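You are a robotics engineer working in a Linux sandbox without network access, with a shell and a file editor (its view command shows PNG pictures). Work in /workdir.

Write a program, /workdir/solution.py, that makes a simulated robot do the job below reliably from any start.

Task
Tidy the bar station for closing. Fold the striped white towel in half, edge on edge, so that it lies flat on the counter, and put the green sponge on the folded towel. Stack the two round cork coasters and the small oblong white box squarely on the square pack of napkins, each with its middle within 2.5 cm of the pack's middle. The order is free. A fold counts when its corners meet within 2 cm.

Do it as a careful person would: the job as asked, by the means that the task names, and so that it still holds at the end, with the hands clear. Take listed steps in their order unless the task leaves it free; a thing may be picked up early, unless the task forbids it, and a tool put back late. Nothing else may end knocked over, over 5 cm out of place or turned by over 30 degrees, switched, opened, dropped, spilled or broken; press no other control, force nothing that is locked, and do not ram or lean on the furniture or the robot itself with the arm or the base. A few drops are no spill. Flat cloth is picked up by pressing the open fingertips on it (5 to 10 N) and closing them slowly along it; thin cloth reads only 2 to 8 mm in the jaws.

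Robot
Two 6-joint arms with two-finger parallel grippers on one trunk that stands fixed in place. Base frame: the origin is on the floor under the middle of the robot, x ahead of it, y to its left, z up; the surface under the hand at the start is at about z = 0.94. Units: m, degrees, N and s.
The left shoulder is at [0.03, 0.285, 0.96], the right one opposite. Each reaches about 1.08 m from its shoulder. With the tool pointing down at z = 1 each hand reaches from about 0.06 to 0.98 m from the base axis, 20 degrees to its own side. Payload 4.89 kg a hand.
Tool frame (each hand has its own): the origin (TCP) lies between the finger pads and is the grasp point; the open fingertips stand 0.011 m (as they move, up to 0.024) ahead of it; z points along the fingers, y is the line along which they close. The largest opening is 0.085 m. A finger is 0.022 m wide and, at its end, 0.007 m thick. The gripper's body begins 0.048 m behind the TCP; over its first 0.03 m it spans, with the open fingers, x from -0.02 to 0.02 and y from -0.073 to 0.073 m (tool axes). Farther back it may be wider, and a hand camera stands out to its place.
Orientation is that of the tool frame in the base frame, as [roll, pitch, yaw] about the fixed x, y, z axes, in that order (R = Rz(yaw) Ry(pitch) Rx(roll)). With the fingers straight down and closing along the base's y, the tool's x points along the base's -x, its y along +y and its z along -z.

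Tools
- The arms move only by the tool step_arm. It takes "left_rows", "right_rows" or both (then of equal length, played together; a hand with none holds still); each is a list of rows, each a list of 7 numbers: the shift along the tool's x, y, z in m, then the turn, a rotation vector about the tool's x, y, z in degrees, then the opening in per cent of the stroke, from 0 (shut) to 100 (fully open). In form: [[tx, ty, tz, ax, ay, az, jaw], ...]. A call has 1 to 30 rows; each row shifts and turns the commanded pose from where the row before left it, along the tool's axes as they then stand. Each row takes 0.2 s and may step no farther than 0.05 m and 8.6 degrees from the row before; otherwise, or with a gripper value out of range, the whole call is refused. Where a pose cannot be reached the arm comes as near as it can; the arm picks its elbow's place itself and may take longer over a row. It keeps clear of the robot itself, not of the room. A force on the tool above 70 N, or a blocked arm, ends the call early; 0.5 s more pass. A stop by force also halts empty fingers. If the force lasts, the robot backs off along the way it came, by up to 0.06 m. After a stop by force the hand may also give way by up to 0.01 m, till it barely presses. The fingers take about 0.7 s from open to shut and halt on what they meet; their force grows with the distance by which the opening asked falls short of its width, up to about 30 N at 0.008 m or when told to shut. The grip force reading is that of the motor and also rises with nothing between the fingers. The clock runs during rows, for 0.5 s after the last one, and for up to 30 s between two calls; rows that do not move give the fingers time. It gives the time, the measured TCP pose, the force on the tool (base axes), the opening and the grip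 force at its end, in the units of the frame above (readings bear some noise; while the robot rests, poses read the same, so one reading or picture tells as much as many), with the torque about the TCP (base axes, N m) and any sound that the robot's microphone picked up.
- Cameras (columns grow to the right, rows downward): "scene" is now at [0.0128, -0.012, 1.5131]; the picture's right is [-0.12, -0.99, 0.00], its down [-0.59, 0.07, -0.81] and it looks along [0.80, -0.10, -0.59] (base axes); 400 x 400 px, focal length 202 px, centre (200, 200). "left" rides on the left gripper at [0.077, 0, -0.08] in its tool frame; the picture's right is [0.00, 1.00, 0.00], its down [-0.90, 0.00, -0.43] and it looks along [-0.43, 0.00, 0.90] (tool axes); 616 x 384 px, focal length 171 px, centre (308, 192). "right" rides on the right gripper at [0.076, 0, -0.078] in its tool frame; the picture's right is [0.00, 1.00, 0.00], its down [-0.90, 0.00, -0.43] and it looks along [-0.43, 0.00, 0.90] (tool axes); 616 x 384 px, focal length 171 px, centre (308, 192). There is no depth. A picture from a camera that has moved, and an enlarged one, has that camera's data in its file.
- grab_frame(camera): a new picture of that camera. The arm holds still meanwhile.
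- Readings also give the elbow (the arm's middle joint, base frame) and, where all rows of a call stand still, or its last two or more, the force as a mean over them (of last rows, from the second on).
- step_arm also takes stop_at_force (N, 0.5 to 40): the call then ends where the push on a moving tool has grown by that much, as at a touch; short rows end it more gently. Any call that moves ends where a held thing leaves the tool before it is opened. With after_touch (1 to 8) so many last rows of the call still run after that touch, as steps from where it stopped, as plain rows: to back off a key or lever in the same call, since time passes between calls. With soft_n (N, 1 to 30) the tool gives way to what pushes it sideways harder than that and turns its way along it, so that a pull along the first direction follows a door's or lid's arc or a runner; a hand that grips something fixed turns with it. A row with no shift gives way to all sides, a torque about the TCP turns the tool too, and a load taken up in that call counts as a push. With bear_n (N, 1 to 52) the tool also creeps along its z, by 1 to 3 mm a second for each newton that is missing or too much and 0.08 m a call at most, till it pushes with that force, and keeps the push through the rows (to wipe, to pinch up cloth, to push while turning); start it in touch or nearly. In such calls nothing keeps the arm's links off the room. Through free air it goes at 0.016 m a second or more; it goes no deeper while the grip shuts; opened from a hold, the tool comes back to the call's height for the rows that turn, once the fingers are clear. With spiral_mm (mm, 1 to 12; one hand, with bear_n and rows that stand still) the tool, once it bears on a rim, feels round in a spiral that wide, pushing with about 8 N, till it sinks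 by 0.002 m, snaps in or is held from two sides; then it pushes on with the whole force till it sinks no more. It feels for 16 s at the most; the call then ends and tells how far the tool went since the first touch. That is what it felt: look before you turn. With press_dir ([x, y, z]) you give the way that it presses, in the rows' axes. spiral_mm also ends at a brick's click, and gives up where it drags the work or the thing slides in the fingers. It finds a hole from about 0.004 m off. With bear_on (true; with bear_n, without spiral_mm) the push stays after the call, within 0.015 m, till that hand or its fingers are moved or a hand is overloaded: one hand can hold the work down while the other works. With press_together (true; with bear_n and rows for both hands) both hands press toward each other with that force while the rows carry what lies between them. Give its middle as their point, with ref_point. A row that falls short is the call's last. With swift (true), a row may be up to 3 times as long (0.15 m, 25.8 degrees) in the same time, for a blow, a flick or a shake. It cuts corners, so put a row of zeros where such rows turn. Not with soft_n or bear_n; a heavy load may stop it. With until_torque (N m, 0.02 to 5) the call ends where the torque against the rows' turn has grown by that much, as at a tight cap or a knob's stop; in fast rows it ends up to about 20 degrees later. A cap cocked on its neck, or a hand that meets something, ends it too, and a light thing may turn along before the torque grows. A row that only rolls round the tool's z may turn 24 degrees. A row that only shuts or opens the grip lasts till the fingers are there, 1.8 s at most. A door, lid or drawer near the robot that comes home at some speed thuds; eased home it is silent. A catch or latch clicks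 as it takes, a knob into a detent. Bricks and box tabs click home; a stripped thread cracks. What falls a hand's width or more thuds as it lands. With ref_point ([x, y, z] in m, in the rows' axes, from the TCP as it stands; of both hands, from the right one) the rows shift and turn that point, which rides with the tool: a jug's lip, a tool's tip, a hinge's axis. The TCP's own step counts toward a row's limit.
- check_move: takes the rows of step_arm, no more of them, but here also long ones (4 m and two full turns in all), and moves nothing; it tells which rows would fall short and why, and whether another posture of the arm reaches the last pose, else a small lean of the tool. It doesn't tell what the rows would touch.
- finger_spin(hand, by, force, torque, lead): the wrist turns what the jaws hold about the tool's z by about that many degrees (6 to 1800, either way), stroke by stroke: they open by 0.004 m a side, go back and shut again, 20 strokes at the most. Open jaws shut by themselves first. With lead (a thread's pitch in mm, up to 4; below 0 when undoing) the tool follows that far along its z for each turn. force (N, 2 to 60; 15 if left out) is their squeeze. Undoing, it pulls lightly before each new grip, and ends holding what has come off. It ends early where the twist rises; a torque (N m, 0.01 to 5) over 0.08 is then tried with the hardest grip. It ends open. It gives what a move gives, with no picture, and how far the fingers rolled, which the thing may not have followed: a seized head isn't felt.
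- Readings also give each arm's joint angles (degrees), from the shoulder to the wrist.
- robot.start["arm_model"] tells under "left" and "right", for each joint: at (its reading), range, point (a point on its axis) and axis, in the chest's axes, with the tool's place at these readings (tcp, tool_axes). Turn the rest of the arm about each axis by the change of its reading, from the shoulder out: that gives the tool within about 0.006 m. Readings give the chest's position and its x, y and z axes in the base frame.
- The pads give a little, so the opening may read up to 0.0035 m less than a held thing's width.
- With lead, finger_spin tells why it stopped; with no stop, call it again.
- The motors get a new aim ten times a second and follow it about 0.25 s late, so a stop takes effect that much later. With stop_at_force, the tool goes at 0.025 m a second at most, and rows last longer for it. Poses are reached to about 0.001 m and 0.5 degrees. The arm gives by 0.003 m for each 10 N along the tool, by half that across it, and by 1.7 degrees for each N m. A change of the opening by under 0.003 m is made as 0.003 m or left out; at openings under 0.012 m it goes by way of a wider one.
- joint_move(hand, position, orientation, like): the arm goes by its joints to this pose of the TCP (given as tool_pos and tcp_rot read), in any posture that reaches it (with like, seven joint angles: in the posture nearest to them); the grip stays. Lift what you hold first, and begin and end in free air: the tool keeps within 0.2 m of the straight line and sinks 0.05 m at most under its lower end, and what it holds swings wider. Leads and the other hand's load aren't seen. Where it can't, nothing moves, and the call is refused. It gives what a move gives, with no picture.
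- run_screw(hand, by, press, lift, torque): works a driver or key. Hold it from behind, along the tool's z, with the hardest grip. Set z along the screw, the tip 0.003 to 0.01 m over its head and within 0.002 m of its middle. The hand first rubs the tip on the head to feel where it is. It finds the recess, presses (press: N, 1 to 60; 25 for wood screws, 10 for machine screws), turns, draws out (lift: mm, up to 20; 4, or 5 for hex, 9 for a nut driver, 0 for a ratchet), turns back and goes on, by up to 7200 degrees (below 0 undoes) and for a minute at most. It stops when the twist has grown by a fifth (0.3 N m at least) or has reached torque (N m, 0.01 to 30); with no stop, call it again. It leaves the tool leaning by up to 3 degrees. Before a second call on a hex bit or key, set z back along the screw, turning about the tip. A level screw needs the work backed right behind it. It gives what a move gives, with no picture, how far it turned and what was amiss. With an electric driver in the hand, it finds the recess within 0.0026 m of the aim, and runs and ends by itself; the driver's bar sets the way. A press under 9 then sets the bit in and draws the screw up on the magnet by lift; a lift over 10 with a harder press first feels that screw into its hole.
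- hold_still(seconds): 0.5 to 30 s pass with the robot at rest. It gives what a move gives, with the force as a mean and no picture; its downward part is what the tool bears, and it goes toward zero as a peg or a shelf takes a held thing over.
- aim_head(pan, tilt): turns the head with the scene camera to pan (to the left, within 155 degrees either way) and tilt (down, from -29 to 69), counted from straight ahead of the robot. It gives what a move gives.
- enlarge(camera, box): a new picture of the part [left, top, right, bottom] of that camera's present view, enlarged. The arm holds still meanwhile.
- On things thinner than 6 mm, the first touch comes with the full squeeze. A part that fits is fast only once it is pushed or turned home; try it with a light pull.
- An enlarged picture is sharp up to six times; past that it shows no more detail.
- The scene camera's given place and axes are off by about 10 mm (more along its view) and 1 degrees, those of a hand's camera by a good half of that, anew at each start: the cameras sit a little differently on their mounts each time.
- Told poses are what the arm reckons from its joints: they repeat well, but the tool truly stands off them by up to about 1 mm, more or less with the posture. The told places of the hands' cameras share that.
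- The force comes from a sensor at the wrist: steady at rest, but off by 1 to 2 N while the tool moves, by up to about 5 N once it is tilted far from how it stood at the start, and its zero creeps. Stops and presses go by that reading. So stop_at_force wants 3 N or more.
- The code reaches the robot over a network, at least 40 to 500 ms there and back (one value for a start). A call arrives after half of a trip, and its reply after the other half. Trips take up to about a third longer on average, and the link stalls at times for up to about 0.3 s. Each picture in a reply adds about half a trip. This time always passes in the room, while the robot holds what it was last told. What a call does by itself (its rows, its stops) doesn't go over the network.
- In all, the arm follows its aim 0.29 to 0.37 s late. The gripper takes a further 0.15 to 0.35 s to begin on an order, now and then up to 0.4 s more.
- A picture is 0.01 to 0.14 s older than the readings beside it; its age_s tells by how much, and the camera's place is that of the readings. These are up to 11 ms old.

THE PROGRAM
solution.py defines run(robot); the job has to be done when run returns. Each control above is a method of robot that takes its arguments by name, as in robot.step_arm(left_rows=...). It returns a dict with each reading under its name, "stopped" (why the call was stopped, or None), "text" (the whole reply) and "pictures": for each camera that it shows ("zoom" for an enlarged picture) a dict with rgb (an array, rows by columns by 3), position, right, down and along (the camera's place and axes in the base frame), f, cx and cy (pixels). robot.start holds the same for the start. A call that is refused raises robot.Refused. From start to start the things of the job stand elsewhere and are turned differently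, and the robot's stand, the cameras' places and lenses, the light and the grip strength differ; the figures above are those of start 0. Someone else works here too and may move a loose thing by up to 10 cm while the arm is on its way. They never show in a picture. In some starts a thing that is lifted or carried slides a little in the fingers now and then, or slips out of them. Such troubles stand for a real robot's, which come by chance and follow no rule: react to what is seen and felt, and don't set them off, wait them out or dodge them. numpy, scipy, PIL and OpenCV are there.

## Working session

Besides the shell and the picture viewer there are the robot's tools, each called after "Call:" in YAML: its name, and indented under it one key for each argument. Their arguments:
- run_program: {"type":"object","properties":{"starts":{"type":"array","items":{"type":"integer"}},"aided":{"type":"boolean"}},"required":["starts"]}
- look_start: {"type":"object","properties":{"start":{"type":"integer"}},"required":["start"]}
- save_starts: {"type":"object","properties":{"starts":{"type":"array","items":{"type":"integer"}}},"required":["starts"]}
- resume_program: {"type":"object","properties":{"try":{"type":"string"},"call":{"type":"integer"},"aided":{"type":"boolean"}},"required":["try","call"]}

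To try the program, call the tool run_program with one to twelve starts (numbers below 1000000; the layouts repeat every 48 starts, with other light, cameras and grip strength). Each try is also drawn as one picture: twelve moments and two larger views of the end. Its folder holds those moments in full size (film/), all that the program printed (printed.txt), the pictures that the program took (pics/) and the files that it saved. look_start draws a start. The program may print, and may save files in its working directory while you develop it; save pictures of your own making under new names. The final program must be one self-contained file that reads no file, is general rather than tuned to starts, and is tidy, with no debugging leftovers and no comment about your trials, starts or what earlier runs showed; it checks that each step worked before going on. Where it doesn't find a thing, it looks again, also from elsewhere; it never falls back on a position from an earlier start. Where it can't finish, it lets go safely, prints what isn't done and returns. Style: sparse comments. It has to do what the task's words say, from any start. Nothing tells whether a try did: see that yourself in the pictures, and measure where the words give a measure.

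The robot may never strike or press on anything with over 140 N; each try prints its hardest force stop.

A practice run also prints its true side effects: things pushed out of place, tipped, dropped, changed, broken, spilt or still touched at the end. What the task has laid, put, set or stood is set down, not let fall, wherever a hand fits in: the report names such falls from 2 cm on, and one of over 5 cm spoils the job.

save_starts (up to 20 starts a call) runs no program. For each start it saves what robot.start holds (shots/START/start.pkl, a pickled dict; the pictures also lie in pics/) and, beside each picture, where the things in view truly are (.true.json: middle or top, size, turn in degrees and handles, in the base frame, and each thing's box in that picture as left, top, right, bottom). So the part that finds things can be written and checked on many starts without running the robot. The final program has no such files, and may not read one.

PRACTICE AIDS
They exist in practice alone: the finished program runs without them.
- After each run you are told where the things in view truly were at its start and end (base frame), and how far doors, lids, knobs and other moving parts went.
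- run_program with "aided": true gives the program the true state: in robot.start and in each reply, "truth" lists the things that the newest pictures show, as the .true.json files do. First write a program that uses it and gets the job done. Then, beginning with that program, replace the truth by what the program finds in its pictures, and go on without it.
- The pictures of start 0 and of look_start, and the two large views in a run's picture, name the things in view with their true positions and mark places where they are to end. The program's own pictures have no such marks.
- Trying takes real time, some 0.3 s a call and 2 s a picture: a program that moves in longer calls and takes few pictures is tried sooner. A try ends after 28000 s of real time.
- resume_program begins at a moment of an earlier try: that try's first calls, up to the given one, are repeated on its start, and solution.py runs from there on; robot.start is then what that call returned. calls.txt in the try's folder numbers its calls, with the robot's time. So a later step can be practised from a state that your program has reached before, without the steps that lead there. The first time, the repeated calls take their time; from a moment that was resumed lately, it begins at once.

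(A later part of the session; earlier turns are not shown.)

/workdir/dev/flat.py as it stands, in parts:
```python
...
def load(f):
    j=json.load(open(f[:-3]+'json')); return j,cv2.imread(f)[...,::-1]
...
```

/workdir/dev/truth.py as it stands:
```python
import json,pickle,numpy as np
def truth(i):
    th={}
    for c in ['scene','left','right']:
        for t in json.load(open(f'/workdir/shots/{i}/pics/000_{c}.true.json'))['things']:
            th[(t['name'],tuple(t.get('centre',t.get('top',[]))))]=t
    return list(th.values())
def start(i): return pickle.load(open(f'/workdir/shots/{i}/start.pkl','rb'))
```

```bash
cd /workdir/dev; cat p5_job.py
```

```text
# ---------------------------------------------------------------- the job

NAMES = {"first coaster": "coaster", "second coaster": "coaster", "pack": "pack", "box": "box", "sponge": "sponge"}
# Stations of the left hand as (place, yaw, forward lean); the right hand mirrors them.
SWEEPS = ((((0.5, 0.22, 1.22), 0, 0), ((0.62, 0.24, 1.2), -90, 0), ((0.81, 0.2, 1.14), -60, 22), ((0.75, 0.24, 1.18), 0, 12),
           ((0.62, 0.17, 1.18), 75, 0)),
          (((0.48, 0.32, 1.2), -45, 0), ((0.7, 0.14, 1.14), -20, 5), ((0.9, 0.26, 1.12), -90, 30), ((0.86, 0.14, 1.12), -80, 28)))
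SEEN, SURE = 0.46, 0.6
CLAMP = 10
CLOTH = 0.0008


@dataclass
class Load:
    """A thing in the hands, as it and they stood when it was taken, and the clamp force read before that."""
    name: str
    thing: Thing
    hold: dict
    rest: float


class Job:
    def __init__(self, robot):
        self.rig = Rig(robot)
        self.scene, self.things = None, {}
        self.corners, self.whole_towel = None, None
        self.stack, self.load = ["pack"], None
        self.false_alarm = False

    # ------------------------------------------------------------ looking

    def sweep(self, stations):
        views = []
        for (x, y, z), yaw, lean in stations:
            self.rig.travel({hand: Pose(np.array([x, SIDE[hand] * y, z]), attitude(SIDE[hand] * yaw, (lean, 0))) for hand in HANDS})
            views += self.rig.look()
        return views

    def overlook(self, xy):
        """Views of a place from both hands, well above it."""
        hold = {}
        for hand in HANDS:
            place = np.clip(xy, (0.42, -0.3), (1.05, 0.3)) + (0, SIDE[hand] * 0.13)
            lean = np.interp(norm(place - self.rig.arms[hand].base[:2]), (0.72, 1.02), (0, 33))
            hold[hand] = Pose(at(place - (0.23 * np.tan(np.radians(lean)), 0), COUNTER + 0.23), attitude(-90 * SIDE[hand], (lean, 0)))
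        self.rig.travel(self.rig.within(hold))
        return self.rig.look()

    def see_towel(self, views, expected=None):
        others = [thing for thing in self.things.values() if thing.kind not in ("towel", "sponge")]
        outline = cloth_outline(views, others, expected)
        if outline is None:
            return False
        centre, size, yaw = cv2.minAreaRect(outline.astype(np.float32))
        self.things["towel"] = Thing("towel", np.array(centre), yaw, size=(*size, 0.006))
        self.corners = quadrangle(outline)
        return True

    def identify(self, views, reach, least):
        """Name the best supported finds that do not overlap; gives them with their single fits."""
        self.things.clear()
        allowed = self.things["towel"].outside(AREA.xy) > 0.015 if self.see_towel(views) else np.ones(AREA.xy.shape[:2], bool)
        finds = [refine(views, guess, reach) for kind in SIZE for guess in candidates(views, kind, COUNTER, allowed)]
        marks = []
        for thing, support, fits in sorted(finds, key=lambda find: -find[1]):
            names = [name for name, kind in NAMES.items() if kind == thing.kind and name not in self.things]
            if names and support > least and all(other.outside(thing.xy) > 0.02 for other, _ in marks):
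                self.things[names[0]] = thing
                marks.append((thing, fits))
        return marks

    def survey(self):
        cameras, views = list(self.rig.cameras.values()), []
        for stations in SWEEPS:
            views += self.sweep(stations)
            for camera in cameras:
                camera.balance([view for view in views if view.camera is camera])
            marks = self.identify(views, 0.018, 0.42)
            calibrate(marks, cameras)
            calibrate([(thing, refine(views, thing, 0.014)[2]) for thing, _ in marks], cameras)
            if len(self.identify(views, 0.009, SEEN)) == len(NAMES) and self.see_towel(views):
                self.whole_towel = np.prod(self.things["towel"].size[:2])
                self.scene = Scene(self.rig.arms, self.things, clutter_map(views, self.things.values()))
                return
        raise Trouble("not found: " + ", ".join(name for name in ("towel", *NAMES) if name not in self.things))

    def guesses(self, name, views, radius, any_level):
        """Places where the views may show the thing, on its own level or on any that it can lie on."""
        thing = self.things[name]
        distance = np.linalg.norm(AREA.xy - thing.xy, axis=-1)
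        levels = [(thing.foot, distance < (0.04 if thing.kind == "box" and self.aloft(name) else radius))]
        if any_level and name != "pack":
            bases = [self.things[base] for base in ("towel", self.stack[-1]) if base != name]
            levels += [(base.top, (distance < radius) & (base.outside(AREA.xy) < 0)) for base in bases]
            levels += [(COUNTER, distance < radius)] * (thing.foot > COUNTER + 0.002)
        for foot, allowed in levels:
            for other in self.scene.others(name):
                if other.top > foot + 0.002:
                    allowed &= other.outside(AREA.xy) > 0.015 * (other.kind != "towel")
            if allowed.any():
                yield from candidates(views, thing.kind, foot, allowed)[:3]

    def aloft(self, name):
        return self.things[name].foot > COUNTER + 0.03

    def spot(self, name, views, radius=0.13, any_level=False):
        """Update the thing's place from these views; tells whether they show it."""
        thing = self.things[name]
        found, support, _ = refine(views, thing, 0.012)
        if support < SURE or norm(found.xy - thing.xy) > 0.007:
            finds = [(found, support)] + [refine(views, guess, 0.008)[:2] for guess in self.guesses(name, views, radius, any_level)]
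            found, support = max(finds, key=lambda find: find[1] - 0.5 * min(norm(find[0].xy - thing.xy), 0.1))
        if support < SEEN:
            return False
        found = refine(views, found, 0.004)[0]
        self.things[name] = replace(found, yaw=thing.yaw + wrap(found.yaw - thing.yaw, 90 if thing.kind == "pack" else 180))
        if name in self.stack[1:]:
            shift = found.xy - thing.xy
            if self.aloft(name) and norm(shift) > 0.03:
                self.things.update({below: replace(self.things[below], xy=self.things[below].xy + shift) for below in self.stack[:-1]})
            elif not self.stacked(name, 0.021):
                self.stack.remove(name)
        return True

    def stacked(self, name, tolerance):
        return self.aloft(name) and norm(self.things[name].xy - self.things["pack"].xy) < tolerance

    def find(self, name, hands=()):
        """Look for the thing from where the hands are, then from above, then all over the counter."""
        if hands and self.spot(name, self.rig.look(hands)):
            return
        views = self.overlook(self.things[name].xy)
        if self.spot(name, views, 0.2, True):
            return
        for stations in SWEEPS:
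            views += self.sweep(stations)
            if self.spot(name, views, 2, True):
                return
        raise Trouble(f"the {name} is not to be found")

    # ------------------------------------------------------------ the towel

    def find_towel(self):
        for _ in range(3):
            before = self.things["towel"].xy
            if not self.see_towel(self.overlook(before)) and not self.see_towel(self.sweep(SWEEPS[0])):
                raise Trouble("the towel is not to be found")
            if norm(self.things["towel"].xy - before) < 0.03:
                return

    def towel_share(self):
        """How much of its first area the towel covers."""
        return np.prod(self.things["towel"].size[:2]) / self.whole_towel

    def hover_over_towel(self, hold):
        """Go above the hold; tells whether the towel still lies as it was seen."""
        before = self.corners
        self.rig.travel(above(hold))
        if self.see_towel(self.rig.look(), self.things["towel"]):
            if np.linalg.norm(before[:, None] - self.corners, axis=-1).min(axis=1).max() < 0.012:
                return True
        self.find_towel()
        return False

    def fold(self):
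        for _ in range(8):
            if self.towel_share() < 0.75:
                return
            if hindrance := self.scene.hindrance(self.corners):
                self.bring(*hindrance, ())
            pull = self.scene.pull_plan(self.corners)
            if not self.hover_over_towel(pull[0] if pull else self.scene.pinch_plan(self.corners)):
                continue
            if pull:
                self.drag(*pull)
            else:
                way = self.scene.lay_plan(self.corners)
                self.pinch(self.scene.pinch_plan(self.corners))
                self.lay(way)
            self.find_towel()
        raise Trouble("the towel would not fold")

    def press_on_cloth(self, hold):
        self.rig.move(backed(hold, 0.05), shifted(hold, 0.02 * UP), step=0.02)
        if self.rig.touch_down(hold, 0.004) > 0.012:
            raise Trouble("something lies on the towel")
        self.rig.play([self.rig.now(hold)] * 3, bear_n=7)

    def drag(self, hold, shift):
        rig = self.rig
        self.press_on_cloth(hold)
        rig.play(rig.path(shifted(rig.now(hold), at(shift)), step=0.012), bear_n=6)
        self.things["towel"] = replace(self.things["towel"], xy=self.things["towel"].xy + shift)
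        rig.move(backed(rig.now(hold), 0.06), step=0.02)

    def pinch(self, hold):
        rig = self.rig
        self.press_on_cloth(hold)
        rig.play(rig.path(with_jaw(rig.now(), 0), least=7) + [with_jaw(rig.now(), 0)], bear_n=7)
        rig.move(backed(rig.now(), 0.025), step=0.008)
        self.check_pinch()

    def check_pinch(self):
        if min(map(self.rig.width, HANDS)) < CLOTH:
            raise Trouble("the towel is not in the fingers")

    def draw(self, *holds):
        """Move the hanging towel. A spare pleat that drops out stops the robot, though the towel is still held."""
        rig = self.rig
        path = [rig.within(hold) for hold in rig.path(*holds, step=0.015)]
        for _ in range(3):
            with suppress(Trouble):
                return rig.follow(path)
            self.check_pinch()
            if "left the tool" not in (rig.state["stopped"] or ""):
                break
            path = path[np.argmin([rig.miss(hold) for hold in path]):]
        raise Trouble("the towel could not be laid down")

    def lay(self, way):
        rig = self.rig
        self.draw(way[0])
        self.check_pinch()
        self.draw(*way[1:])
        rig.grip(HANDS, 30)
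        self.things["towel"] = replace(self.things["towel"], xy=np.mean([way[k][hand].p[:2] for k in (0, -1) for hand in HANDS], axis=0))
        rig.move(backed(rig.now(), 0.045), step=0.015)
        self.pat(shifted(way[-1], -0.007 * UP))

    def pat(self, ends):
        """Pat the fold down with shut fingers, at its ends and nearer its middle."""
        self.rig.grip(HANDS, 0)
        for hold in (ends, loosened(ends, -0.055)):
            self.rig.move(shifted(hold, 0.035 * UP), hold, hold, shifted(hold, 0.035 * UP), step=0.012)

    # ------------------------------------------------------------ carrying and pushing

    def bring(self, name, goals, base):
        """Take the thing to one of the goals, by pushes or by a halt on the way where the reach demands it."""
        just_found = False
        for _ in range(14):
            thing = self.things[name]
            plan = self.scene.carrier(name, goals, base)
            direct = plan(thing.xy, FAIR)
            carry = direct or self.scene.relay(name, goals, base)
            push = None if carry else self.scene.push_plan(name, plan)
            if not carry and not push and not (carry := (direct := plan(thing.xy))):
                raise Trouble(f"there is no way to take the {name}")
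            hold = shifted(push[0], -PUSH_GAP * at(push[1])) if push else carry[1]
            try:
                self.rig.travel(above(hold if push else loosened(hold)))
                if not self.spot(name, self.rig.look(hold)) and not just_found:
                    self.find(name)
                    just_found = True
                    continue
                just_found, seen = False, self.things[name]
                hold, moved = carried(hold, thing, seen), norm(seen.xy - thing.xy)
                if moved > 0.015 or abs(seen.yaw - thing.yaw) > 10:
                    continue
                if moved > 0.003 and not np.isfinite(self.scene.cost(hold if push else loosened(hold), ())):
                    continue
                if push:
                    self.push(name, hold, *push[1:])
                else:
                    self.carry(name, hold, carry[2], bool(direct) and base == self.stack)
                    if direct:
                        return
            except Trouble:
                self.scene.barred.append(hold)
                raise
        raise Trouble(f"the {name} would not come to its place")

    def descend(self, hold, clear=0.0):
        self.rig.move(backed(hold, 0.05), least=4)
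        if self.rig.feel(shifted(hold, clear * UP)) > 0.003:
            raise Trouble("the fingers met something on their way down")

    def withdraw(self, hands):
        now = self.rig.now(hands)
        self.rig.move(backed(now, 0.025), backed(now, 0.05), above(now), step=0.018)

    def push(self, name, hold, way, length):
        self.descend(hold)
        end = shifted(hold, at((length + PUSH_GAP) * way))
        self.rig.play(self.rig.path(end, step=0.005), stop_at_force=12)
        self.things[name] = replace(self.things[name], xy=self.things[name].xy + (length - self.rig.miss(end)) * way)
        self.rig.move(shifted(self.rig.now(hold), at(-0.003 * way)), least=2)
        self.withdraw(hold)
        self.find(name, hold)

    def take(self, name, hold):
        rig, thing = self.rig, self.things[name]
        if thing.kind == "coaster":
            self.descend(loosened(hold), 0.003)
            rest = rig.clamp_force()
            if rig.touch_down(loosened(hold), 0.002) > 0.003:
                raise Trouble("the fingers met something on their way down")
            rig.move(loosened(rig.now(), -0.008), least=3)
            self.clamp()
        else:
            self.descend(loosened(hold))
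            hand, = hold
            rig.grip(hold, hold[hand].jaw - 10, 6)
            thing, rest = aligned(thing, hold), 0
        self.load = Load(name, thing, rig.now(hold), rest)
        self.check_hold()

    def clamp(self):
        self.rig.play([self.rig.now()] * 5, bear_n=CLAMP, press_together=True)

    def held(self):
        """The load where it is now."""
        return borne(self.load.hold, self.load.thing, self.rig.now(self.load.hold))

    def holding(self):
        rig, load = self.rig, self.load
        if len(load.hold) == 2:
            return rig.clamp_force() - load.rest > 0.25 * CLAMP
        hand, = load.hold
        return rig.state[hand + "_grasp_force"] > 2.5

    def check_hold(self):
        rig, clamped = self.rig, len(self.load.hold) == 2
        if clamped and not self.holding():
            rig.move(loosened(rig.now(), -0.002))
        if not self.holding():
            raise Trouble(f"the {self.load.name} is not in the fingers")
        if clamped and rig.clamp_force() - self.load.rest < 0.8 * CLAMP:
            self.clamp()

    def ferry(self, goal):
        """Move the load, low over what stands between, to above the goal. A clamp slackens on the way, so it goes in legs."""
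        rig, start, hands = self.rig, self.held(), self.load.hold
        shift, turn = goal.xy - start.xy, self.scene.turn(rig.now(hands), start, goal)
        count = int(max(norm(shift) / 0.018, abs(turn) / (2 if len(hands) == 2 else 7))) + 1
        stages = [replace(start, xy=start.xy + t * shift, yaw=start.yaw + t * turn) for t in np.linspace(0, 1, count + 1)]
        others, lift = self.scene.others(self.load.name), [shifted(rig.now(hands), 0.004 * UP)]
        for leg in np.array_split(stages, count // 6 + 1 if len(hands) == 2 else 1):
            holds = [self.scene.raised(carried(rig.now(hands), self.held(), stage), stage, others) for stage in leg]
            rig.follow(rig.path(*lift, *holds, step=0.02))
            self.check_hold()
            lift = []

    def set_down(self, goal):
        rig, hands = self.rig, self.load.hold
        for _ in range(3):
            rig.feel(shifted(rig.now(hands), UP * (goal.foot - 0.011 - self.held().foot)), 3 + len(hands) / 2)
            if self.held().foot < goal.foot + 0.008:
                break
        if not rig.state["stopped"] and goal.foot > COUNTER + 0.02:
            raise Trouble(f"nothing bears the {self.load.name}")
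        if self.held().foot > goal.foot + 0.02:
            raise Trouble(f"something is in the way of the {self.load.name}")
        self.release(goal.foot)

    def release(self, foot):
        rig, hands, thing = self.rig, self.load.hold, self.held()
        self.things[self.load.name], self.load = replace(thing, foot=foot, yaw=thing.yaw * (len(hands) == 1)), None
        if len(hands) == 2:
            rig.move(shifted(loosened(rig.now(), 0.003), 0.002 * UP), shifted(loosened(rig.now(), 0.011), 0.004 * UP), least=2)
        else:
            rig.grip(hands, 100)
        self.withdraw(hands)

    def put_back(self):
        self.ferry(self.load.thing)
        self.set_down(self.load.thing)

    def stack_has_moved(self):
        """Whether the pack fails to show under the load; after a false alarm it is trusted once."""
        if self.false_alarm:
            return False
        views = self.rig.look(self.load.hold)
        for view, cover in itertools.product(views, [self.held()] + [self.things[name] for name in self.stack[1:]]):
            view.hide_thing(cover)
        return wall_support(views, self.things["pack"]) < 0.47

    def carry(self, name, hold, goal, onto_stack):
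        self.take(name, hold)
        self.ferry(goal)
        if onto_stack and self.stack_has_moved():
            top, before = self.stack[-1], self.things[self.stack[-1]].xy
            self.put_back()
            self.find(top)
            self.false_alarm = norm(self.things[top].xy - before) < 0.008
        else:
            self.set_down(goal)
            self.false_alarm = False
        self.find(name, hold)

    # ------------------------------------------------------------ the sponge and the stack

    def sponge_on_towel(self):
        return self.towel_share() < 0.75 and self.things["towel"].outside(self.things["sponge"].xy) < -0.045

    def lay_sponge(self):
        for _ in range(3):
            if self.towel_share() >= 0.75 or self.sponge_on_towel():
                return
            towel = self.things["towel"]
            yaw = towel.yaw + 90 * (towel.size[1] > towel.size[0])
            goals = [(abs(wrap(turn, 180)) / 100, Thing("sponge", towel.xy, yaw + turn, towel.top)) for turn in range(-180, 180, 15)]
            self.bring("sponge", goals, ["towel"])
        raise Trouble("the sponge would not stay on the towel")

    def unstacked(self):
        return [name for name in NAMES if name != "sponge" and name not in self.stack]

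    def stack_goals(self, name):
        pack, foot = self.things["pack"], self.things[self.stack[-1]].top
        if name == "box":
            return [((skew / 12) ** 2, Thing("box", pack.xy, pack.yaw + side + skew, foot))
                    for skew in (0, 8, -8, 16, -16) for side in (0, 90, 180, 270)]
        return [(0, Thing("coaster", pack.xy, turn, foot)) for turn in sorted(range(-50, 51, 10), key=abs)]

    def pile(self):
        for _ in range(9):
            if not self.unstacked():
                return
            if not any(map(self.aloft, self.unstacked())):
                self.find(self.stack[-1])
            name = min(self.unstacked(), key=lambda n: (not self.aloft(n), n == "box", norm(self.things[n].xy - self.things["pack"].xy)))
            if not self.stacked(name, 0.015):
                self.bring(name, self.stack_goals(name), self.stack)
            if self.stacked(name, 0.015):
                self.stack.append(name)
        raise Trouble("the stack would not come together")

    # ------------------------------------------------------------ checks and recovery

    def review(self):
        """Look the whole counter over, so that what has left its place is known to be undone."""
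        views, sponge = self.sweep(SWEEPS[0]), self.things["sponge"]
        for name in ("sponge", self.stack[-1]):
            if not self.spot(name, views, 2, True):
                self.find(name)
        if norm(self.things["sponge"].xy - sponge.xy) > 0.02:
            self.find_towel()
        free = np.min([thing.outside(AREA.xy) for thing in self.things.values()], axis=0) > 0.035
        for guess in candidates(views, "coaster", COUNTER, free):
            stray, support, _ = refine(views, guess, 0.008)
            if support > SURE and (coasters := [name for name in self.stack if NAMES[name] == "coaster"]):
                self.things[coasters[-1]] = stray
                self.stack.remove(coasters[-1])

    def undone(self):
        if not self.scene:
            return ["the things were not all found, so nothing was tidied"]
        return (["the towel is not folded edge on edge"] * int(not 0.44 < self.towel_share() < 0.61)
                + ["the sponge is not on the folded towel"] * int(not self.sponge_on_towel())
                + [f"the {name} is not on the pack of napkins" for name in self.unstacked()])

    def let_go(self):
        """Put down what is held, where it was taken, bring the hands up and see where it lies."""
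        rig, load = self.rig, self.load
        if load and self.holding():
            with suppress(Trouble):
                self.put_back()
        if self.load:
            with suppress(Trouble):
                self.release(COUNTER)
        for hand in HANDS:
            if rig.jaw[hand] == 0 and rig.width(hand) > CLOTH:
                with suppress(Trouble):
                    rig.feel({hand: rig.pose(hand).shifted(UP * (COUNTER + 0.015 - rig.pose(hand).lowest))})
                    rig.grip([hand], 30)
        if low := [hand for hand in HANDS if rig.pose(hand).lowest < COUNTER + 0.09]:
            with suppress(Trouble):
                self.withdraw(low)
        if load:
            with suppress(Trouble):
                self.find(load.name)

    def persist(self, step, tries):
        for _ in range(tries):
            try:
                return step()
            except Trouble as trouble:
                print("Trouble:", trouble)
                self.let_go()


def run(robot):
    job = Job(robot)
    job.persist(job.survey, 3)
    for _ in range(2):
        if job.scene and job.undone():
            for step in (job.fold, job.lay_sponge, job.pile, job.review):
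                job.persist(step, 4)
    job.persist(lambda: job.rig.travel({}), 2)
    for words in job.undone():
        print("Not done:", words)
```

```bash
cd /workdir/dev; cat x_base.py; echo ------; cat x10.py; echo ------; cat x9.py; echo ------; cat dbg.py; echo -----; cat lib.py; ls ../runs | tail -30; ls ../runs/035_* | head -40
```

```text
# ======== experiment helpers
import pickle, time
np.set_printoptions(precision=3, suppress=True, linewidth=200)
class Wrap:
    def __init__(s, r):
        s.r = r; s.Refused = r.Refused
        s.start = dict(pickle.load(open('/workdir/shots/0/start.pkl', 'rb')), **r.start)
    def __getattr__(s, n): return getattr(s.r, n)
def mkrig(robot):
    rig = Rig(Wrap(robot))
    for h in HANDS: rig.jaw[h] = min(100, 100 * rig.width(h) / STROKE) if rig.width(h) > 0.01 else 0
    return rig
def tr(rig, name, cam='left'):
    o = rig.robot.grab_frame(camera=cam)
    return [t for t in o['truth'] if t['name'] == name]
def tw(rig, tag, cam='left'):
    t = tr(rig, 'bar towel', cam) or tr(rig, 'bar towel', 'scene')
    K = np.array(t[0]['own_corners'])
    d = np.linalg.norm(K[:, None] - K, axis=-1) + np.eye(4)
    print(tag, f"t={rig.state['time']:.0f}", K.tolist(), t[0]['top_z'], 'gap', np.round(np.sort(d.min(axis=1))[[0, 3]] * 100, 1), [round(rig.width(h) * 1000, 1) for h in HANDS])
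    return K
def st(rig, tag, hands=HANDS):
    o = rig.state
    print(tag, f"t={o['time']:.1f}", *[f"{h[0]}{np.array(o[h+'_tool_pos'])} F{np.array(o[h+'_force'])} w{o[h+'_grip_width']*1000:.1f}" for h in hands], (o['stopped'] or '')[:80])
import json
def which(robot):
    mine = np.array([t['centre'] for t in robot.start['truth'] if t['name'] in ('coaster', 'napkin pack')])
    def d(s):
        T = np.array([t['centre'] for c in ('scene', 'left', 'right') for t in json.load(open(f'/workdir/shots/{s}/pics/000_{c}.true.json'))['things'] if t['name'] in ('coaster', 'napkin pack')])
        return np.linalg.norm(mine[:, None] - T, axis=-1).min(axis=1).sum()
    return min(range(48), key=d)
def true_job(robot):
    job = Job(robot); T = robot.start['truth']; names = iter(('first coaster', 'second coaster')); seen = set()
    for t in T:
        k = {'coaster': 'coaster', 'napkin pack': 'pack', 'cocktail pick box': 'box', 'sponge': 'sponge'}.get(t['name'])
        if k and tuple(t['centre']) not in seen:
            seen.add(tuple(t['centre']))
            if k == 'sponge':
                c = np.array(t['corners'])[:, :2]; yaw = bearing(max(c[1] - c[0], c[2] - c[1], key=norm))
            else: yaw = t['yaw'] + (90 if k == 'box' else 0)
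            job.things[next(names) if k == 'coaster' else k] = Thing(k, np.array(t['centre'][:2]), yaw)
        if t['name'] == 'bar towel':
            job.corners = np.array(t['own_corners'])[:, :2]
            centre, size, yaw = cv2.minAreaRect(job.corners.astype(np.float32))
            job.things['towel'] = Thing('towel', np.array(centre), yaw, size=(*size, 0.006))
    job.scene = Scene(job.rig.arms, job.things, np.pad(np.zeros(np.subtract(AREA.xy.shape[:2], 2), bool), 1, constant_values=True))
    return job
def gaps(K, K0, across, tag=''):
    """far layer minus near layer, along across and along the line, at the left and right ends (cm)"""
    line = spin(90) @ across; c = K0.mean(0); out = []
    for s in (1, -1):
        i = [k for k in range(4) if (K0[k] - c) @ line * s > 0]; near, far = sorted(i, key=lambda k: K0[k] @ across)
        d = K[far] - K[near]; out.append(f"long {d[:2] @ across * 100:+.1f} lat {d[:2] @ line * 100:+.1f} z {d[2] * 100:+.1f} = {norm(d) * 100:.1f}")
    print(tag, 'L:', out[0], '| R:', out[1])
def true_towel(rig):
    t = (tr(rig, 'bar towel', 'left') or tr(rig, 'bar towel', 'scene'))[0]
    return np.array(t['own_corners']), t
------
C_ = ((0, 0.175), (0.005, 0.155), (0.09, 0.11), (0.14, 0.06), (0.18, 0.012))
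LAYS = {'A': (0.07, LAY, (22,) * 5, 0.015), 'B': (0.07, ((0, 0.175), (0.005, 0.145), (0.08, 0.105), (0.13, 0.06), (0.165, 0.012)), (22,) * 5, 0.015),
        'C': (0.07, C_, (22,) * 5, 0.015), 'D': (0.09, ((0, 0.175), (0.005, 0.155), (0.11, 0.11), (0.165, 0.06), (0.205, 0.012)), (22,) * 5, 0.015),
        'E': (0.07, C_, (0, 0, 12, 22, 22), 0.015), 'F': (0.07, C_, (22,) * 5, 0.03)}
def run(robot):
    global PINCH_BIAS
    s = which(robot); rng = np.random.default_rng(int(time.time() * 1000) % 100000)
    job = true_job(robot); rig = job.rig; K0 = job.corners; out = []
    def corners():
        return np.array([t for t in rig.state['truth'] if t['name'] == 'bar towel'][0]['own_corners'])
    def snap(): return corners(), {h: rig.pose(h).place(TIP) for h in HANDS}
    places, across = job.scene.middle_line(K0)
    def at_(d, z, lean): return {h: standing(attitude(bearing(across) - SIDE[h] * 90, lean * across), 0, TIP, xy + d * across, COUNTER + z) for h, xy in places.items()}
    PINCH_BIAS = rng.uniform(0.001, 0.007); hold = job.scene.pinch_plan(K0)
    rig.travel(above(hold)); rig.robot.grab_frame(camera='left'); job.pinch(hold); pinched = snap(); rig.look()
    for k, v in enumerate(rng.permutation(list(LAYS) * 2)):
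        ahead, prof, leans, step = LAYS[v]; way = [at_(ahead - d, z, l) for (d, z), l in zip(prof, leans)]
        if k: rig.move(at_(-0.07, 0.1, 10), at_(-0.08, 0.17, 0), at_(-0.07, 0.15, 0), at_(-0.02, 0.09, 0), at_(0.01, 0.035, 0), step=0.02)
        job.draw(way[0]); top = snap()
        rig.move(*way[1:], step=step)
        out.append(dict(v=v, k=k, K0=K0, across=across, pinched=pinched, top=top, down=snap(), w=[rig.width(h) for h in HANDS])); pickle.dump(out, open('samples.pkl', 'wb'))
------
VARS = [(30, 7, 7), (37, 7, 7), (44, 7, 7), (52, 7, 7), (62, 7, 9), (44, 10, 7), (44, 5, 7), (37, 10, 7)]
def run(robot):
    global PINCH_JAW, PINCH_BIAS
    s = which(robot); rng = np.random.default_rng(int(time.time() * 1000) % 100000)
    job = true_job(robot); rig = job.rig; K0 = job.corners; out = []
    def corners():
        t = [t for t in rig.state['truth'] if t['name'] == 'bar towel'][0]
        return np.array(t['own_corners']), t['top_z']
    rig.travel(above(job.scene.pinch_plan(K0))); rig.robot.grab_frame(camera='left'); rig.grip(HANDS, 100, 1)
    for k in range(10):
        PINCH_JAW, force, rows = v = VARS[(k + s) % len(VARS)]; PINCH_BIAS = 0
        K, top = corners(); across = job.scene.middle_line(K[:, :2])[1]
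        hold = {h: p.shifted(at(across * rng.uniform(-0.004, 0.005))) for h, p in job.scene.pinch_plan(K[:, :2]).items()}
        try:
            rig.move(backed(hold, 0.03), shifted(hold, 0.012 * UP), step=0.02); rig.touch_down(hold, 0.004)
            rig.play([rig.now()] * 3, bear_n=force); down = rig.now(); K1 = corners()[0]
            rig.play(rig.path(with_jaw(rig.now(), 0), least=rows) + [with_jaw(rig.now(), 0)], bear_n=force); shut = rig.now(); K2 = corners()[0]; w2 = [rig.width(h) for h in HANDS]
            stop = rig.play(rig.path(backed(rig.now(), 0.025), step=0.008) + [backed(rig.now(), 0.025)])
            out.append(dict(v=v, k=k, K0=K, top=top, K1=K1, K2=K2, K3=corners()[0], w2=w2, w3=[rig.width(h) for h in HANDS], stop=stop, across=across,
                            down={h: p.place(TIP) for h, p in down.items()}, up={h: rig.pose(h).place(TIP) for h in HANDS}))
            pickle.dump(out, open('samples.pkl', 'wb'))
            rig.move(shifted(shut, 0.004 * UP), step=0.008); rig.play([rig.now()] * 3, bear_n=6)
            rig.play(rig.path(with_jaw(rig.now(), 80), least=8), bear_n=6)
            rig.move(shifted(rig.now(), 0.03 * UP))
        except Trouble as t:
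            print(k, t); job.let_go()
------


# ======== debug harness
import pickle, time
np.set_printoptions(precision=4, suppress=True, linewidth=200)
_LOG = open("log.txt", "w"); _PICS = []; _REV = []; _TRUTH = {}; _SEEN = {}
_TN = {'coaster': 'coaster', 'napkin pack': 'pack', 'cocktail pick box': 'box', 'sponge': 'sponge', 'bar towel': 'towel'}
def L(*a):
    print(*a, file=_LOG, flush=True)
def _fmt(v):
    return np.array2string(np.asarray(v, float), precision=3, separator=',', suppress_small=True).replace(' ', '')
class _Bot:
    def __init__(s, r): s.r = r; s.start = r.start; s.Refused = r.Refused; s.n = 0; s.st = r.start
    def __getattr__(s, name):
        def call(**k):
            t = time.time(); o = getattr(s.r, name)(**k); s.n += 1
            if 'left_tool_pos' in o: s.st = o
            if name == 'grab_frame':
                for x in o.get('truth') or []:
                    if x['name'] in _TN:
                        c = np.array(x['centre']); seen = _SEEN.setdefault(x['name'], [])
                        if seen and min(norm(c - q) for q in seen[-4:]) > 0.008: L(f"  ** #{s.n} {x['name']} now at {x['centre']} tilt {x.get('tilt')}")
                        if not seen or min(norm(c - q) for q in seen[-4:]) > 0.008: seen.append(c)
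                    if x['name'] in _TN: _TRUTH.setdefault((s.n, _TN[x['name']]), []).append(x)
                _PICS.append(dict(n=s.n, hand=k['camera'], pic={a: b for a, b in o['pictures'][k['camera']].items() if a != 'rgb'}, state={a: b for a, b in s.st.items() if a not in ('pictures', 'text', 'arm_model', 'truth')}))
            elif name == 'step_arm':
                hs = [h for h in HANDS if h + '_rows' in k]
                L(f"  #{s.n} t={o['time']:.0f} {time.time()-t:.0f}s n={len(k[hs[0]+'_rows'])}", *[f"{a}={b}" for a, b in k.items() if 'rows' not in a],
                  *[f"{h[0]}{_fmt(o[h+'_tool_pos'])} F{_fmt(o[h+'_force'])} w{o[h+'_grip_width']*1000:.1f} g{o[h+'_grasp_force']:.0f}" for h in hs], ('STOP ' + o['stopped'][:90]) if o['stopped'] else '')
            return o
        return call
def _last(kind):
    ks = [k for k in _TRUTH if k[1] == kind]
    return _TRUTH[max(ks)] if ks else []
def _wrap(cls, name, after=None):
    f = getattr(cls, name)
    def g(self, *a, **k):
        L(name, *[x for x in a if isinstance(x, str)])
        try: r = f(self, *a, **k)
        except Trouble as t:
            L('  TROUBLE in', name, t); raise
        if after: after(self, r, *a)
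        return r
    setattr(cls, name, g)
def _spot(self, r, name, *a):
    t = self.things[name]; T = _last(t.kind)
    e = min(T, key=lambda x: norm(np.array(x['centre'][:2]) - t.xy)) if T else None
    L(f"  -> {r} {_fmt(t.xy)} yaw {t.yaw:.0f} foot {t.foot:.3f}", f"true {e['centre']} tilt {e.get('tilt')} err {norm(np.array(e['centre'][:2]) - t.xy)*1000:.1f}" if e else '')
def _towel(self, r, *a):
    T = _last('towel')
    L('  -> corners', _fmt(self.corners).replace('\n', ''), _fmt(self.things['towel'].size[:2]), *([T[0]['own_corners'], T[0]['top_z']] if T else []))
for _n in ('survey', 'fold', 'drag', 'pinch', 'lay', 'bring', 'push', 'take', 'ferry', 'set_down', 'release', 'find', 'let_go', 'lay_sponge', 'pile', 'smooth', 'review'):
    if hasattr(Job, _n): _wrap(Job, _n)
_wrap(Job, 'carry', lambda self, r, name, *a: _PICS[-1].update(after={k: dict(t.__dict__) for k, t in self.things.items()}, name=name, stack=list(self.stack)))
_wrap(Job, 'holding', lambda self, r: L('  ->', r, f"{self.rig.clamp_force() - self.load.rest:.1f}", [np.round(np.hstack(yaw_and_lean(p.R))) for p in self.load.hold.values()][0]))
_wrap(Job, 'stack_has_moved', lambda self, r, *a: (L('  ->', r), _PICS[-1].update(load=self.held().__dict__, top=self.things[self.stack[-1]].__dict__))); _wrap(Job, 'spot', _spot); _wrap(Job, 'see_towel', _towel)
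_review = Job.review
def _rv(self): _REV.append(1); _review(self)
Job.review = _rv
_refine = refine
def refine(views, thing, reach, *a):
    r = _refine(views, thing, reach, *a)
    if len(views) < 5 or _REV: L(f"     refine {thing.kind} {_fmt(r[0].xy)} r{reach} {r[1]:.2f} n{len(r[2])}")
    return r
_run = run
def run(robot):
    try: _run(_Bot(robot))
    except Exception as e:
        import traceback; L(traceback.format_exc()); print('CRASH', repr(e))
    finally: pickle.dump(_PICS, open('pics.pkl', 'wb'))
_ws = wall_support
def wall_support(*a):
    r = _ws(*a); L(f'     walls {r:.2f}'); return r
-----
import pickle,glob,json,warnings,time
for f in ('p1_core','p2_vision','p3_plan','p4_rig','p5_job'): exec(compile(open(f'/workdir/dev/{f}.py').read(),f'/workdir/dev/{f}.py','exec'))
from truth import truth,start
np.set_printoptions(precision=4,suppress=True,linewidth=170)
TN={'coaster':'coaster','napkin pack':'pack','cocktail pick box':'box','sponge':'sponge'}
def pose_of(st,h): return Pose(np.array(st[h+'_tool_pos']),Rotation.from_euler('xyz',st[h+'_tcp_rot'],degrees=True).as_matrix())
def mkviews(s,L):
    S=start(s); arms={h:Arm(S,h) for h in HANDS}; errors={h:Camera() for h in HANDS}; V=[]
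    for l in L:
        h=l['hand']; v=View(l['pic'],errors[h]); P=pose_of(l['state'],h)
        for part in gripper_parts(min(100,l['state'][h+'_grip_width']/STROKE*100)): v.hide_hull(P.place(part))
        v.hide_balls(*arms[OTHER[h]].spheres(pose_of(l['state'],OTHER[h])))
        V.append(v)
    for c in errors.values(): c.balance([v for v in V if v.camera is c])
    return V,errors
def true_things(T):
    out=[]
    for t in T:
        if t['name'] in TN:
            k=TN[t['name']]
            if k=='sponge':
                c=np.array(t['corners'])[:,:2]; e=max(c[1]-c[0],c[2]-c[1],key=norm); yaw=bearing(e)
            else: yaw=t['yaw']+(90 if k=='box' else 0)
            out.append(Thing(k,np.array(t['centre'][:2]),yaw))
    return out
def true_towel(T): return np.array([t for t in T if t['name']=='bar towel'][0]['corners'])[:,:2]
SURV=(0,10,25,23,3,8,16,30,33,36,46,5)
def survey(s): return mkviews(s,pickle.load(open(f'/workdir/runs/010_start{s}/survey.pkl','rb')))
def calsurvey(s):
    V,cams=survey(s); T=true_things(truth(s))
    if s==23: T.append(Thing('sponge',np.array([1.03,0.385]),0))
    for c,e in zip(cams.values(),pickle.load(open(f'/workdir/dev/cal{s}.pkl','rb'))): c.error=e
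    return V,T
class FakeRobot:
    def __init__(s,st): s.start=st
def runviews(run,ns=None):
    """views of a run, by call number"""
    d=glob.glob(f"/workdir/runs/{run}".rstrip("/")+("" if run.endswith("/") else "*"))[0]; P=pickle.load(open(d+'/pics.pkl','rb')); rig=Rig(FakeRobot(start(0))); out={}
    F=sorted((f for f in glob.glob(d+'/pics/*.png') if '/000_' not in f),key=lambda f:int(f.split('/')[-1].split('_')[0]))
    for l,f in zip(P,F):
        if ns and l['n'] not in ns: continue
        f=[f]
        rig.state=l['state']; out[l['n']]=rig.view(l['hand'],dict(l['pic'],rgb=cv2.imread(f[0])[...,::-1]))
    return out
def showviews(V,cols=2,out='/workdir/m1.png',mask=True):
    ims=[]
    for v in V:
        im=v.rgb.copy()
        if mask: im[cv2.morphologyEx(v.clear,cv2.MORPH_GRADIENT,np.ones((2,2)))>0]=[255,0,0]
        ims.append(im)
    while len(ims)%cols: ims.append(ims[0]*0)
    cv2.imwrite(out,np.vstack([np.hstack(ims[k:k+cols]) for k in range(0,len(ims),cols)])[...,::-1].clip(0,255).astype('u1'))
def replay(run):
    """job after the recorded survey, and all views by call number"""
    d=glob.glob(f"/workdir/runs/{run}".rstrip("/")+("" if run.endswith("/") else "*"))[0]; P=pickle.load(open(d+'/pics.pkl','rb')); job=Job(FakeRobot(start(0))); rig=job.rig
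    F=sorted((f for f in glob.glob(d+'/pics/*.png') if '/000_' not in f),key=lambda f:int(f.split('/')[-1].split('_')[0]))
    def mk(k):
        l=P[k]; rig.state=l['state']; return rig.view(l['hand'],dict(l['pic'],rgb=cv2.imread(F[k])[...,::-1]))
    pos=[0]
    def sweep(st):
        a=pos[0]; pos[0]+=2*len(st); return [mk(k) for k in range(a,pos[0])]
    job.sweep=sweep; job.survey()
    return job,{l['n']:mk(k) for k,l in enumerate(P)}
def flats(views,g,z,feature):
    ims=[]
    for v in views:
        rgb,ok=v.flat(g,z); ims.append(np.vstack([(rgb*ok[...,None])[::-1,::-1],np.dstack([feature(rgb)*200*ok]*3)[::-1,::-1]]))
    cv2.imwrite('/workdir/m1.png',np.hstack(ims)[...,::-1].clip(0,255).astype('u1'))
034_start50
034_start51
034_start52
034_start53
034_start54
034_start56
034_start57
034_start96
035_start49
035_start50
035_start51
035_start52
035_start53
035_start54
036_start49
036_start50
036_start51
036_start52
036_start53
036_start54
036_start55
036_start56
037_start49
037_start50
037_start51
037_start52
037_start53
037_start54
037_start55
037_start56
../runs/035_start49:
calls.txt
film
film.png
pics
printed.txt
solution.py
trace.txt

../runs/035_start50:
calls.txt
film
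film.png
pics
printed.txt
solution.py
trace.txt

../runs/035_start51:
calls.txt
film
film.png
pics
printed.txt
solution.py
trace.txt

../runs/035_start52:
calls.txt
film
film.png
pics
printed.txt
solution.py
trace.txt

../runs/035_start53:
calls.txt
film
film.png
```

```bash
cd /workdir; ls runs/037_start49 runs/037_start49/pics runs/034_start51/pics | head -80; python3 - <<'E'
import cv2,glob,numpy as np
ims=[]
for s in (49,51,54):
    F=sorted(glob.glob(f'/workdir/runs/037_start{s}/pics/*.png'))
    F=[f for f in F if '/000_' not in f]
    print(F)
    ims.append(np.hstack([cv2.imread(f) for f in F[-2:]]))
cv2.imwrite('/workdir/m1.png',np.vstack(ims))
E
```

```text
runs/034_start51/pics:
000_left.json
000_left.png
000_right.json
000_right.png
000_scene.json
000_scene.png
002_left.json
002_left.png
003_right.json
003_right.png
006_left.json
006_left.png
007_right.json
007_right.png
009_left.json
009_left.png
010_right.json
010_right.png
013_left.json
013_left.png
014_right.json
014_right.png
016_left.json
016_left.png
017_right.json
017_right.png
020_left.json
020_left.png
021_right.json
021_right.png
041_left.json
041_left.png
042_right.json
042_right.png
045_left.json
045_left.png
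056_left.json
056_left.png
058_left.json
058_left.png
059_right.json
059_right.png
062_left.json
062_left.png
063_right.json
063_right.png
075_left.json
075_left.png
076_right.json
076_right.png
081_left.json
081_left.png
082_right.json
082_right.png
084_left.json
084_left.png
085_right.json
085_right.png
088_left.json
088_left.png
089_right.json
089_right.png
102_left.json
102_left.png
103_right.json
103_right.png
105_left.json
105_left.png
106_right.json
106_right.png
109_left.json
109_left.png
110_right.json
110_right.png
124_left.json
124_left.png
125_right.json
125_right.png
129_left.json
['/workdir/runs/037_start49/pics/002_left.png', '/workdir/runs/037_start49/pics/012_left.png', '/workdir/runs/037_start49/pics/013_right.png']
['/workdir/runs/037_start51/pics/002_left.png', '/workdir/runs/037_start51/pics/012_left.png', '/workdir/runs/037_start51/pics/013_right.png']
['/workdir/runs/037_start54/pics/002_left.png', '/workdir/runs/037_start54/pics/012_left.png', '/workdir/runs/037_start54/pics/013_right.png']
```

View /workdir/m1.png

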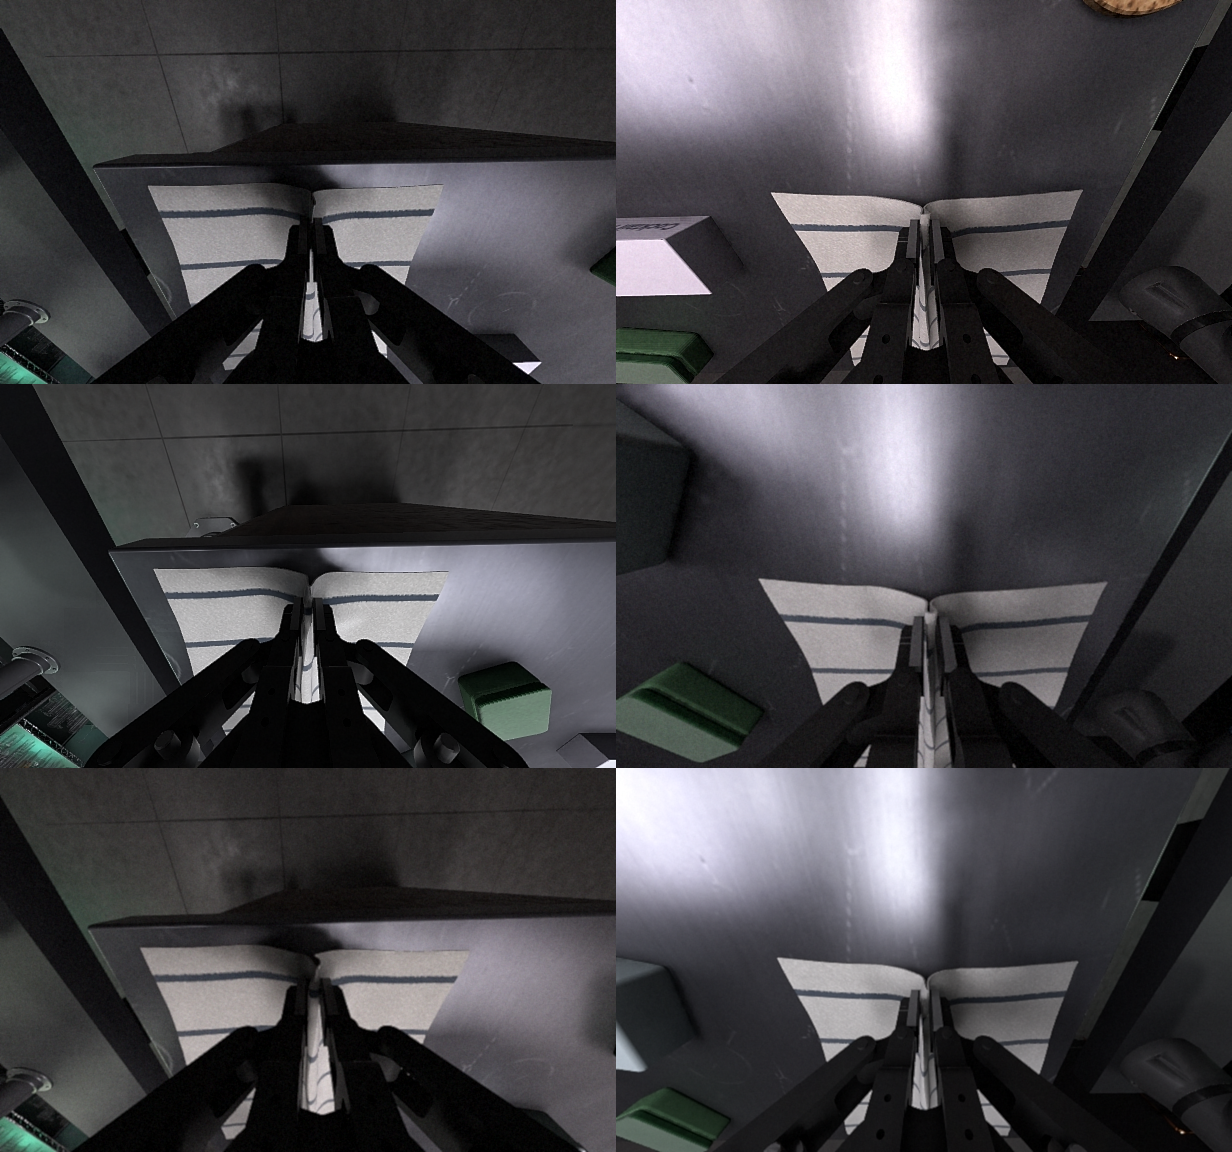

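```bash
cd /workdir; python3 - <<'E'
import cv2,glob,numpy as np
ims=[]
for s in (51,52):
    F=sorted(glob.glob(f'/workdir/runs/034_start{s}/pics/*.png'))
    F=[f for f in F if '/000_' not in f][12:14]
    print(F)
    ims.append(np.hstack([cv2.resize(cv2.imread(f)[40:300,130:490],None,fx=2,fy=2,interpolation=cv2.INTER_CUBIC) for f in F]))
cv2.imwrite('/workdir/m1.png',np.vstack(ims))
E
sed -n 20,45p runs/034_start51/calls.txt | cut -c1-200; ls runs/037_start49 runs/035_start49; find runs/03[567]_* -name '*.pkl' | head -30
```

```text
['/workdir/runs/034_start51/pics/041_left.png', '/workdir/runs/034_start51/pics/042_right.png']
['/workdir/runs/034_start52/pics/042_left.png', '/workdir/runs/034_start52/pics/043_right.png']
20 39.4 s step_arm
21 41.6 s step_arm
22 42.9 s step_arm
23 50.7 s step_arm
24 52.5 s step_arm
25 55.4 s step_arm
26 59.6 s step_arm
27 61.8 s step_arm
28 63.5 s step_arm
29 65.7 s step_arm
30 68.5 s step_arm
31 71.8 s step_arm
32 74.4 s step_arm
33 74.5 s grab_frame
34 74.6 s grab_frame
35 78.9 s step_arm
36 78.9 s grab_frame
37 80.8 s step_arm
38 84.2 s step_arm
39 86.9 s step_arm
40 91.7 s step_arm
41 93.7 s step_arm
42 96.0 s step_arm
43 98.8 s step_arm
44 98.9 s grab_frame
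45 102.7 s step_arm
runs/035_start49:
calls.txt
film
film.png
pics
printed.txt
solution.py
trace.txt

runs/037_start49:
calls.txt
film
film.png
pics
printed.txt
samples.pkl
solution.py
runs/036_start49/samples.pkl
runs/036_start50/samples.pkl
runs/036_start51/samples.pkl
runs/036_start52/samples.pkl
runs/036_start53/samples.pkl
runs/036_start54/samples.pkl
runs/036_start55/samples.pkl
runs/036_start56/samples.pkl
runs/037_start49/samples.pkl
runs/037_start50/samples.pkl
runs/037_start51/samples.pkl
runs/037_start52/samples.pkl
runs/037_start53/samples.pkl
runs/037_start54/samples.pkl
runs/037_start55/samples.pkl
runs/037_start56/samples.pkl
```

View /workdir/m1.png

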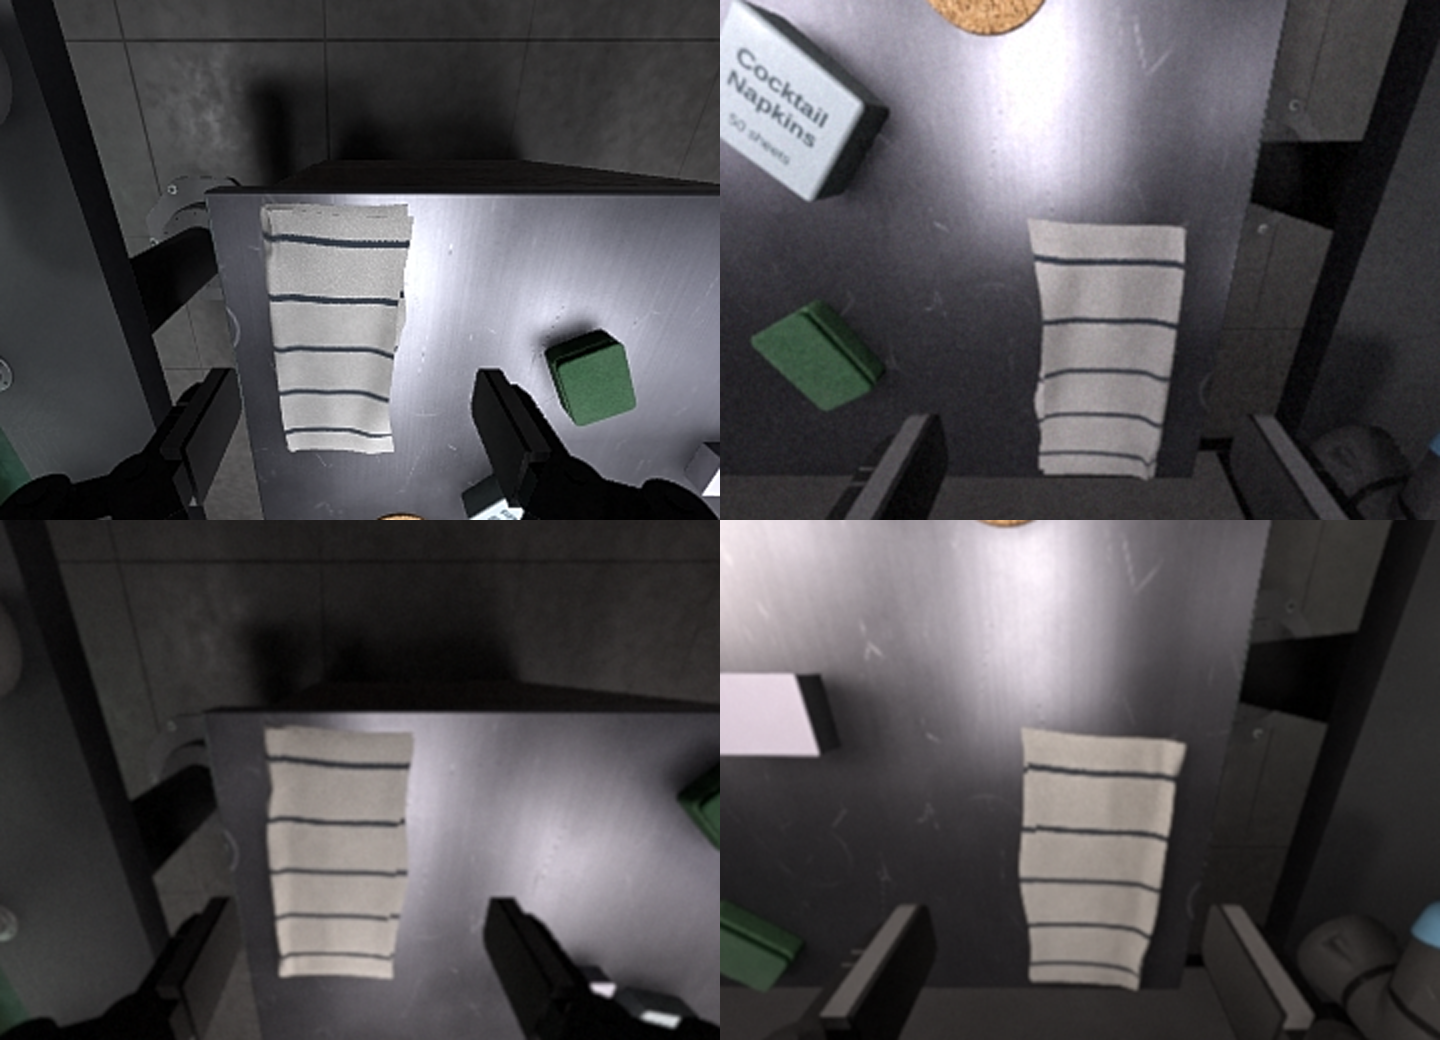

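```bash
cd /workdir/dev; cat runs 2>/dev/null; cat ../runs/037_start49/pics/012_left.json | head -40; cat > t30.py <<'E'
from lib import *
for s in range(49,57):
    d=f'/workdir/runs/037_start{s}'
    S=pickle.load(open(d+'/samples.pkl','rb'))[0]; K,tips=S['pinched']; across=S['across']; K0=S['K0']
    print(s, K.tolist(), tips)
    break
E
python3 t30.py; head -c 1500 ../runs/037_start49/trace.txt
```

```text
{"position": [0.6088, 0.4322, 1.0669], "right": [0.9997, -0.0249, 0.0065], "down": [-0.0253, -0.9048, 0.4252], "along": [-0.0047, -0.4252, -0.9051], "f": 171.0, "cx": 308.0, "cy": 192.0, "age_s": 0.042}49 [[0.722, 0.078, 0.941], [0.715, 0.379, 0.941], [0.48, 0.383, 0.941], [0.476, 0.082, 0.943]] {'left': array([0.6078, 0.3554, 0.9634]), 'right': array([0.6011, 0.1013, 0.9623])}head: cannot open '../runs/037_start49/trace.txt' for reading: No such file or directory
```

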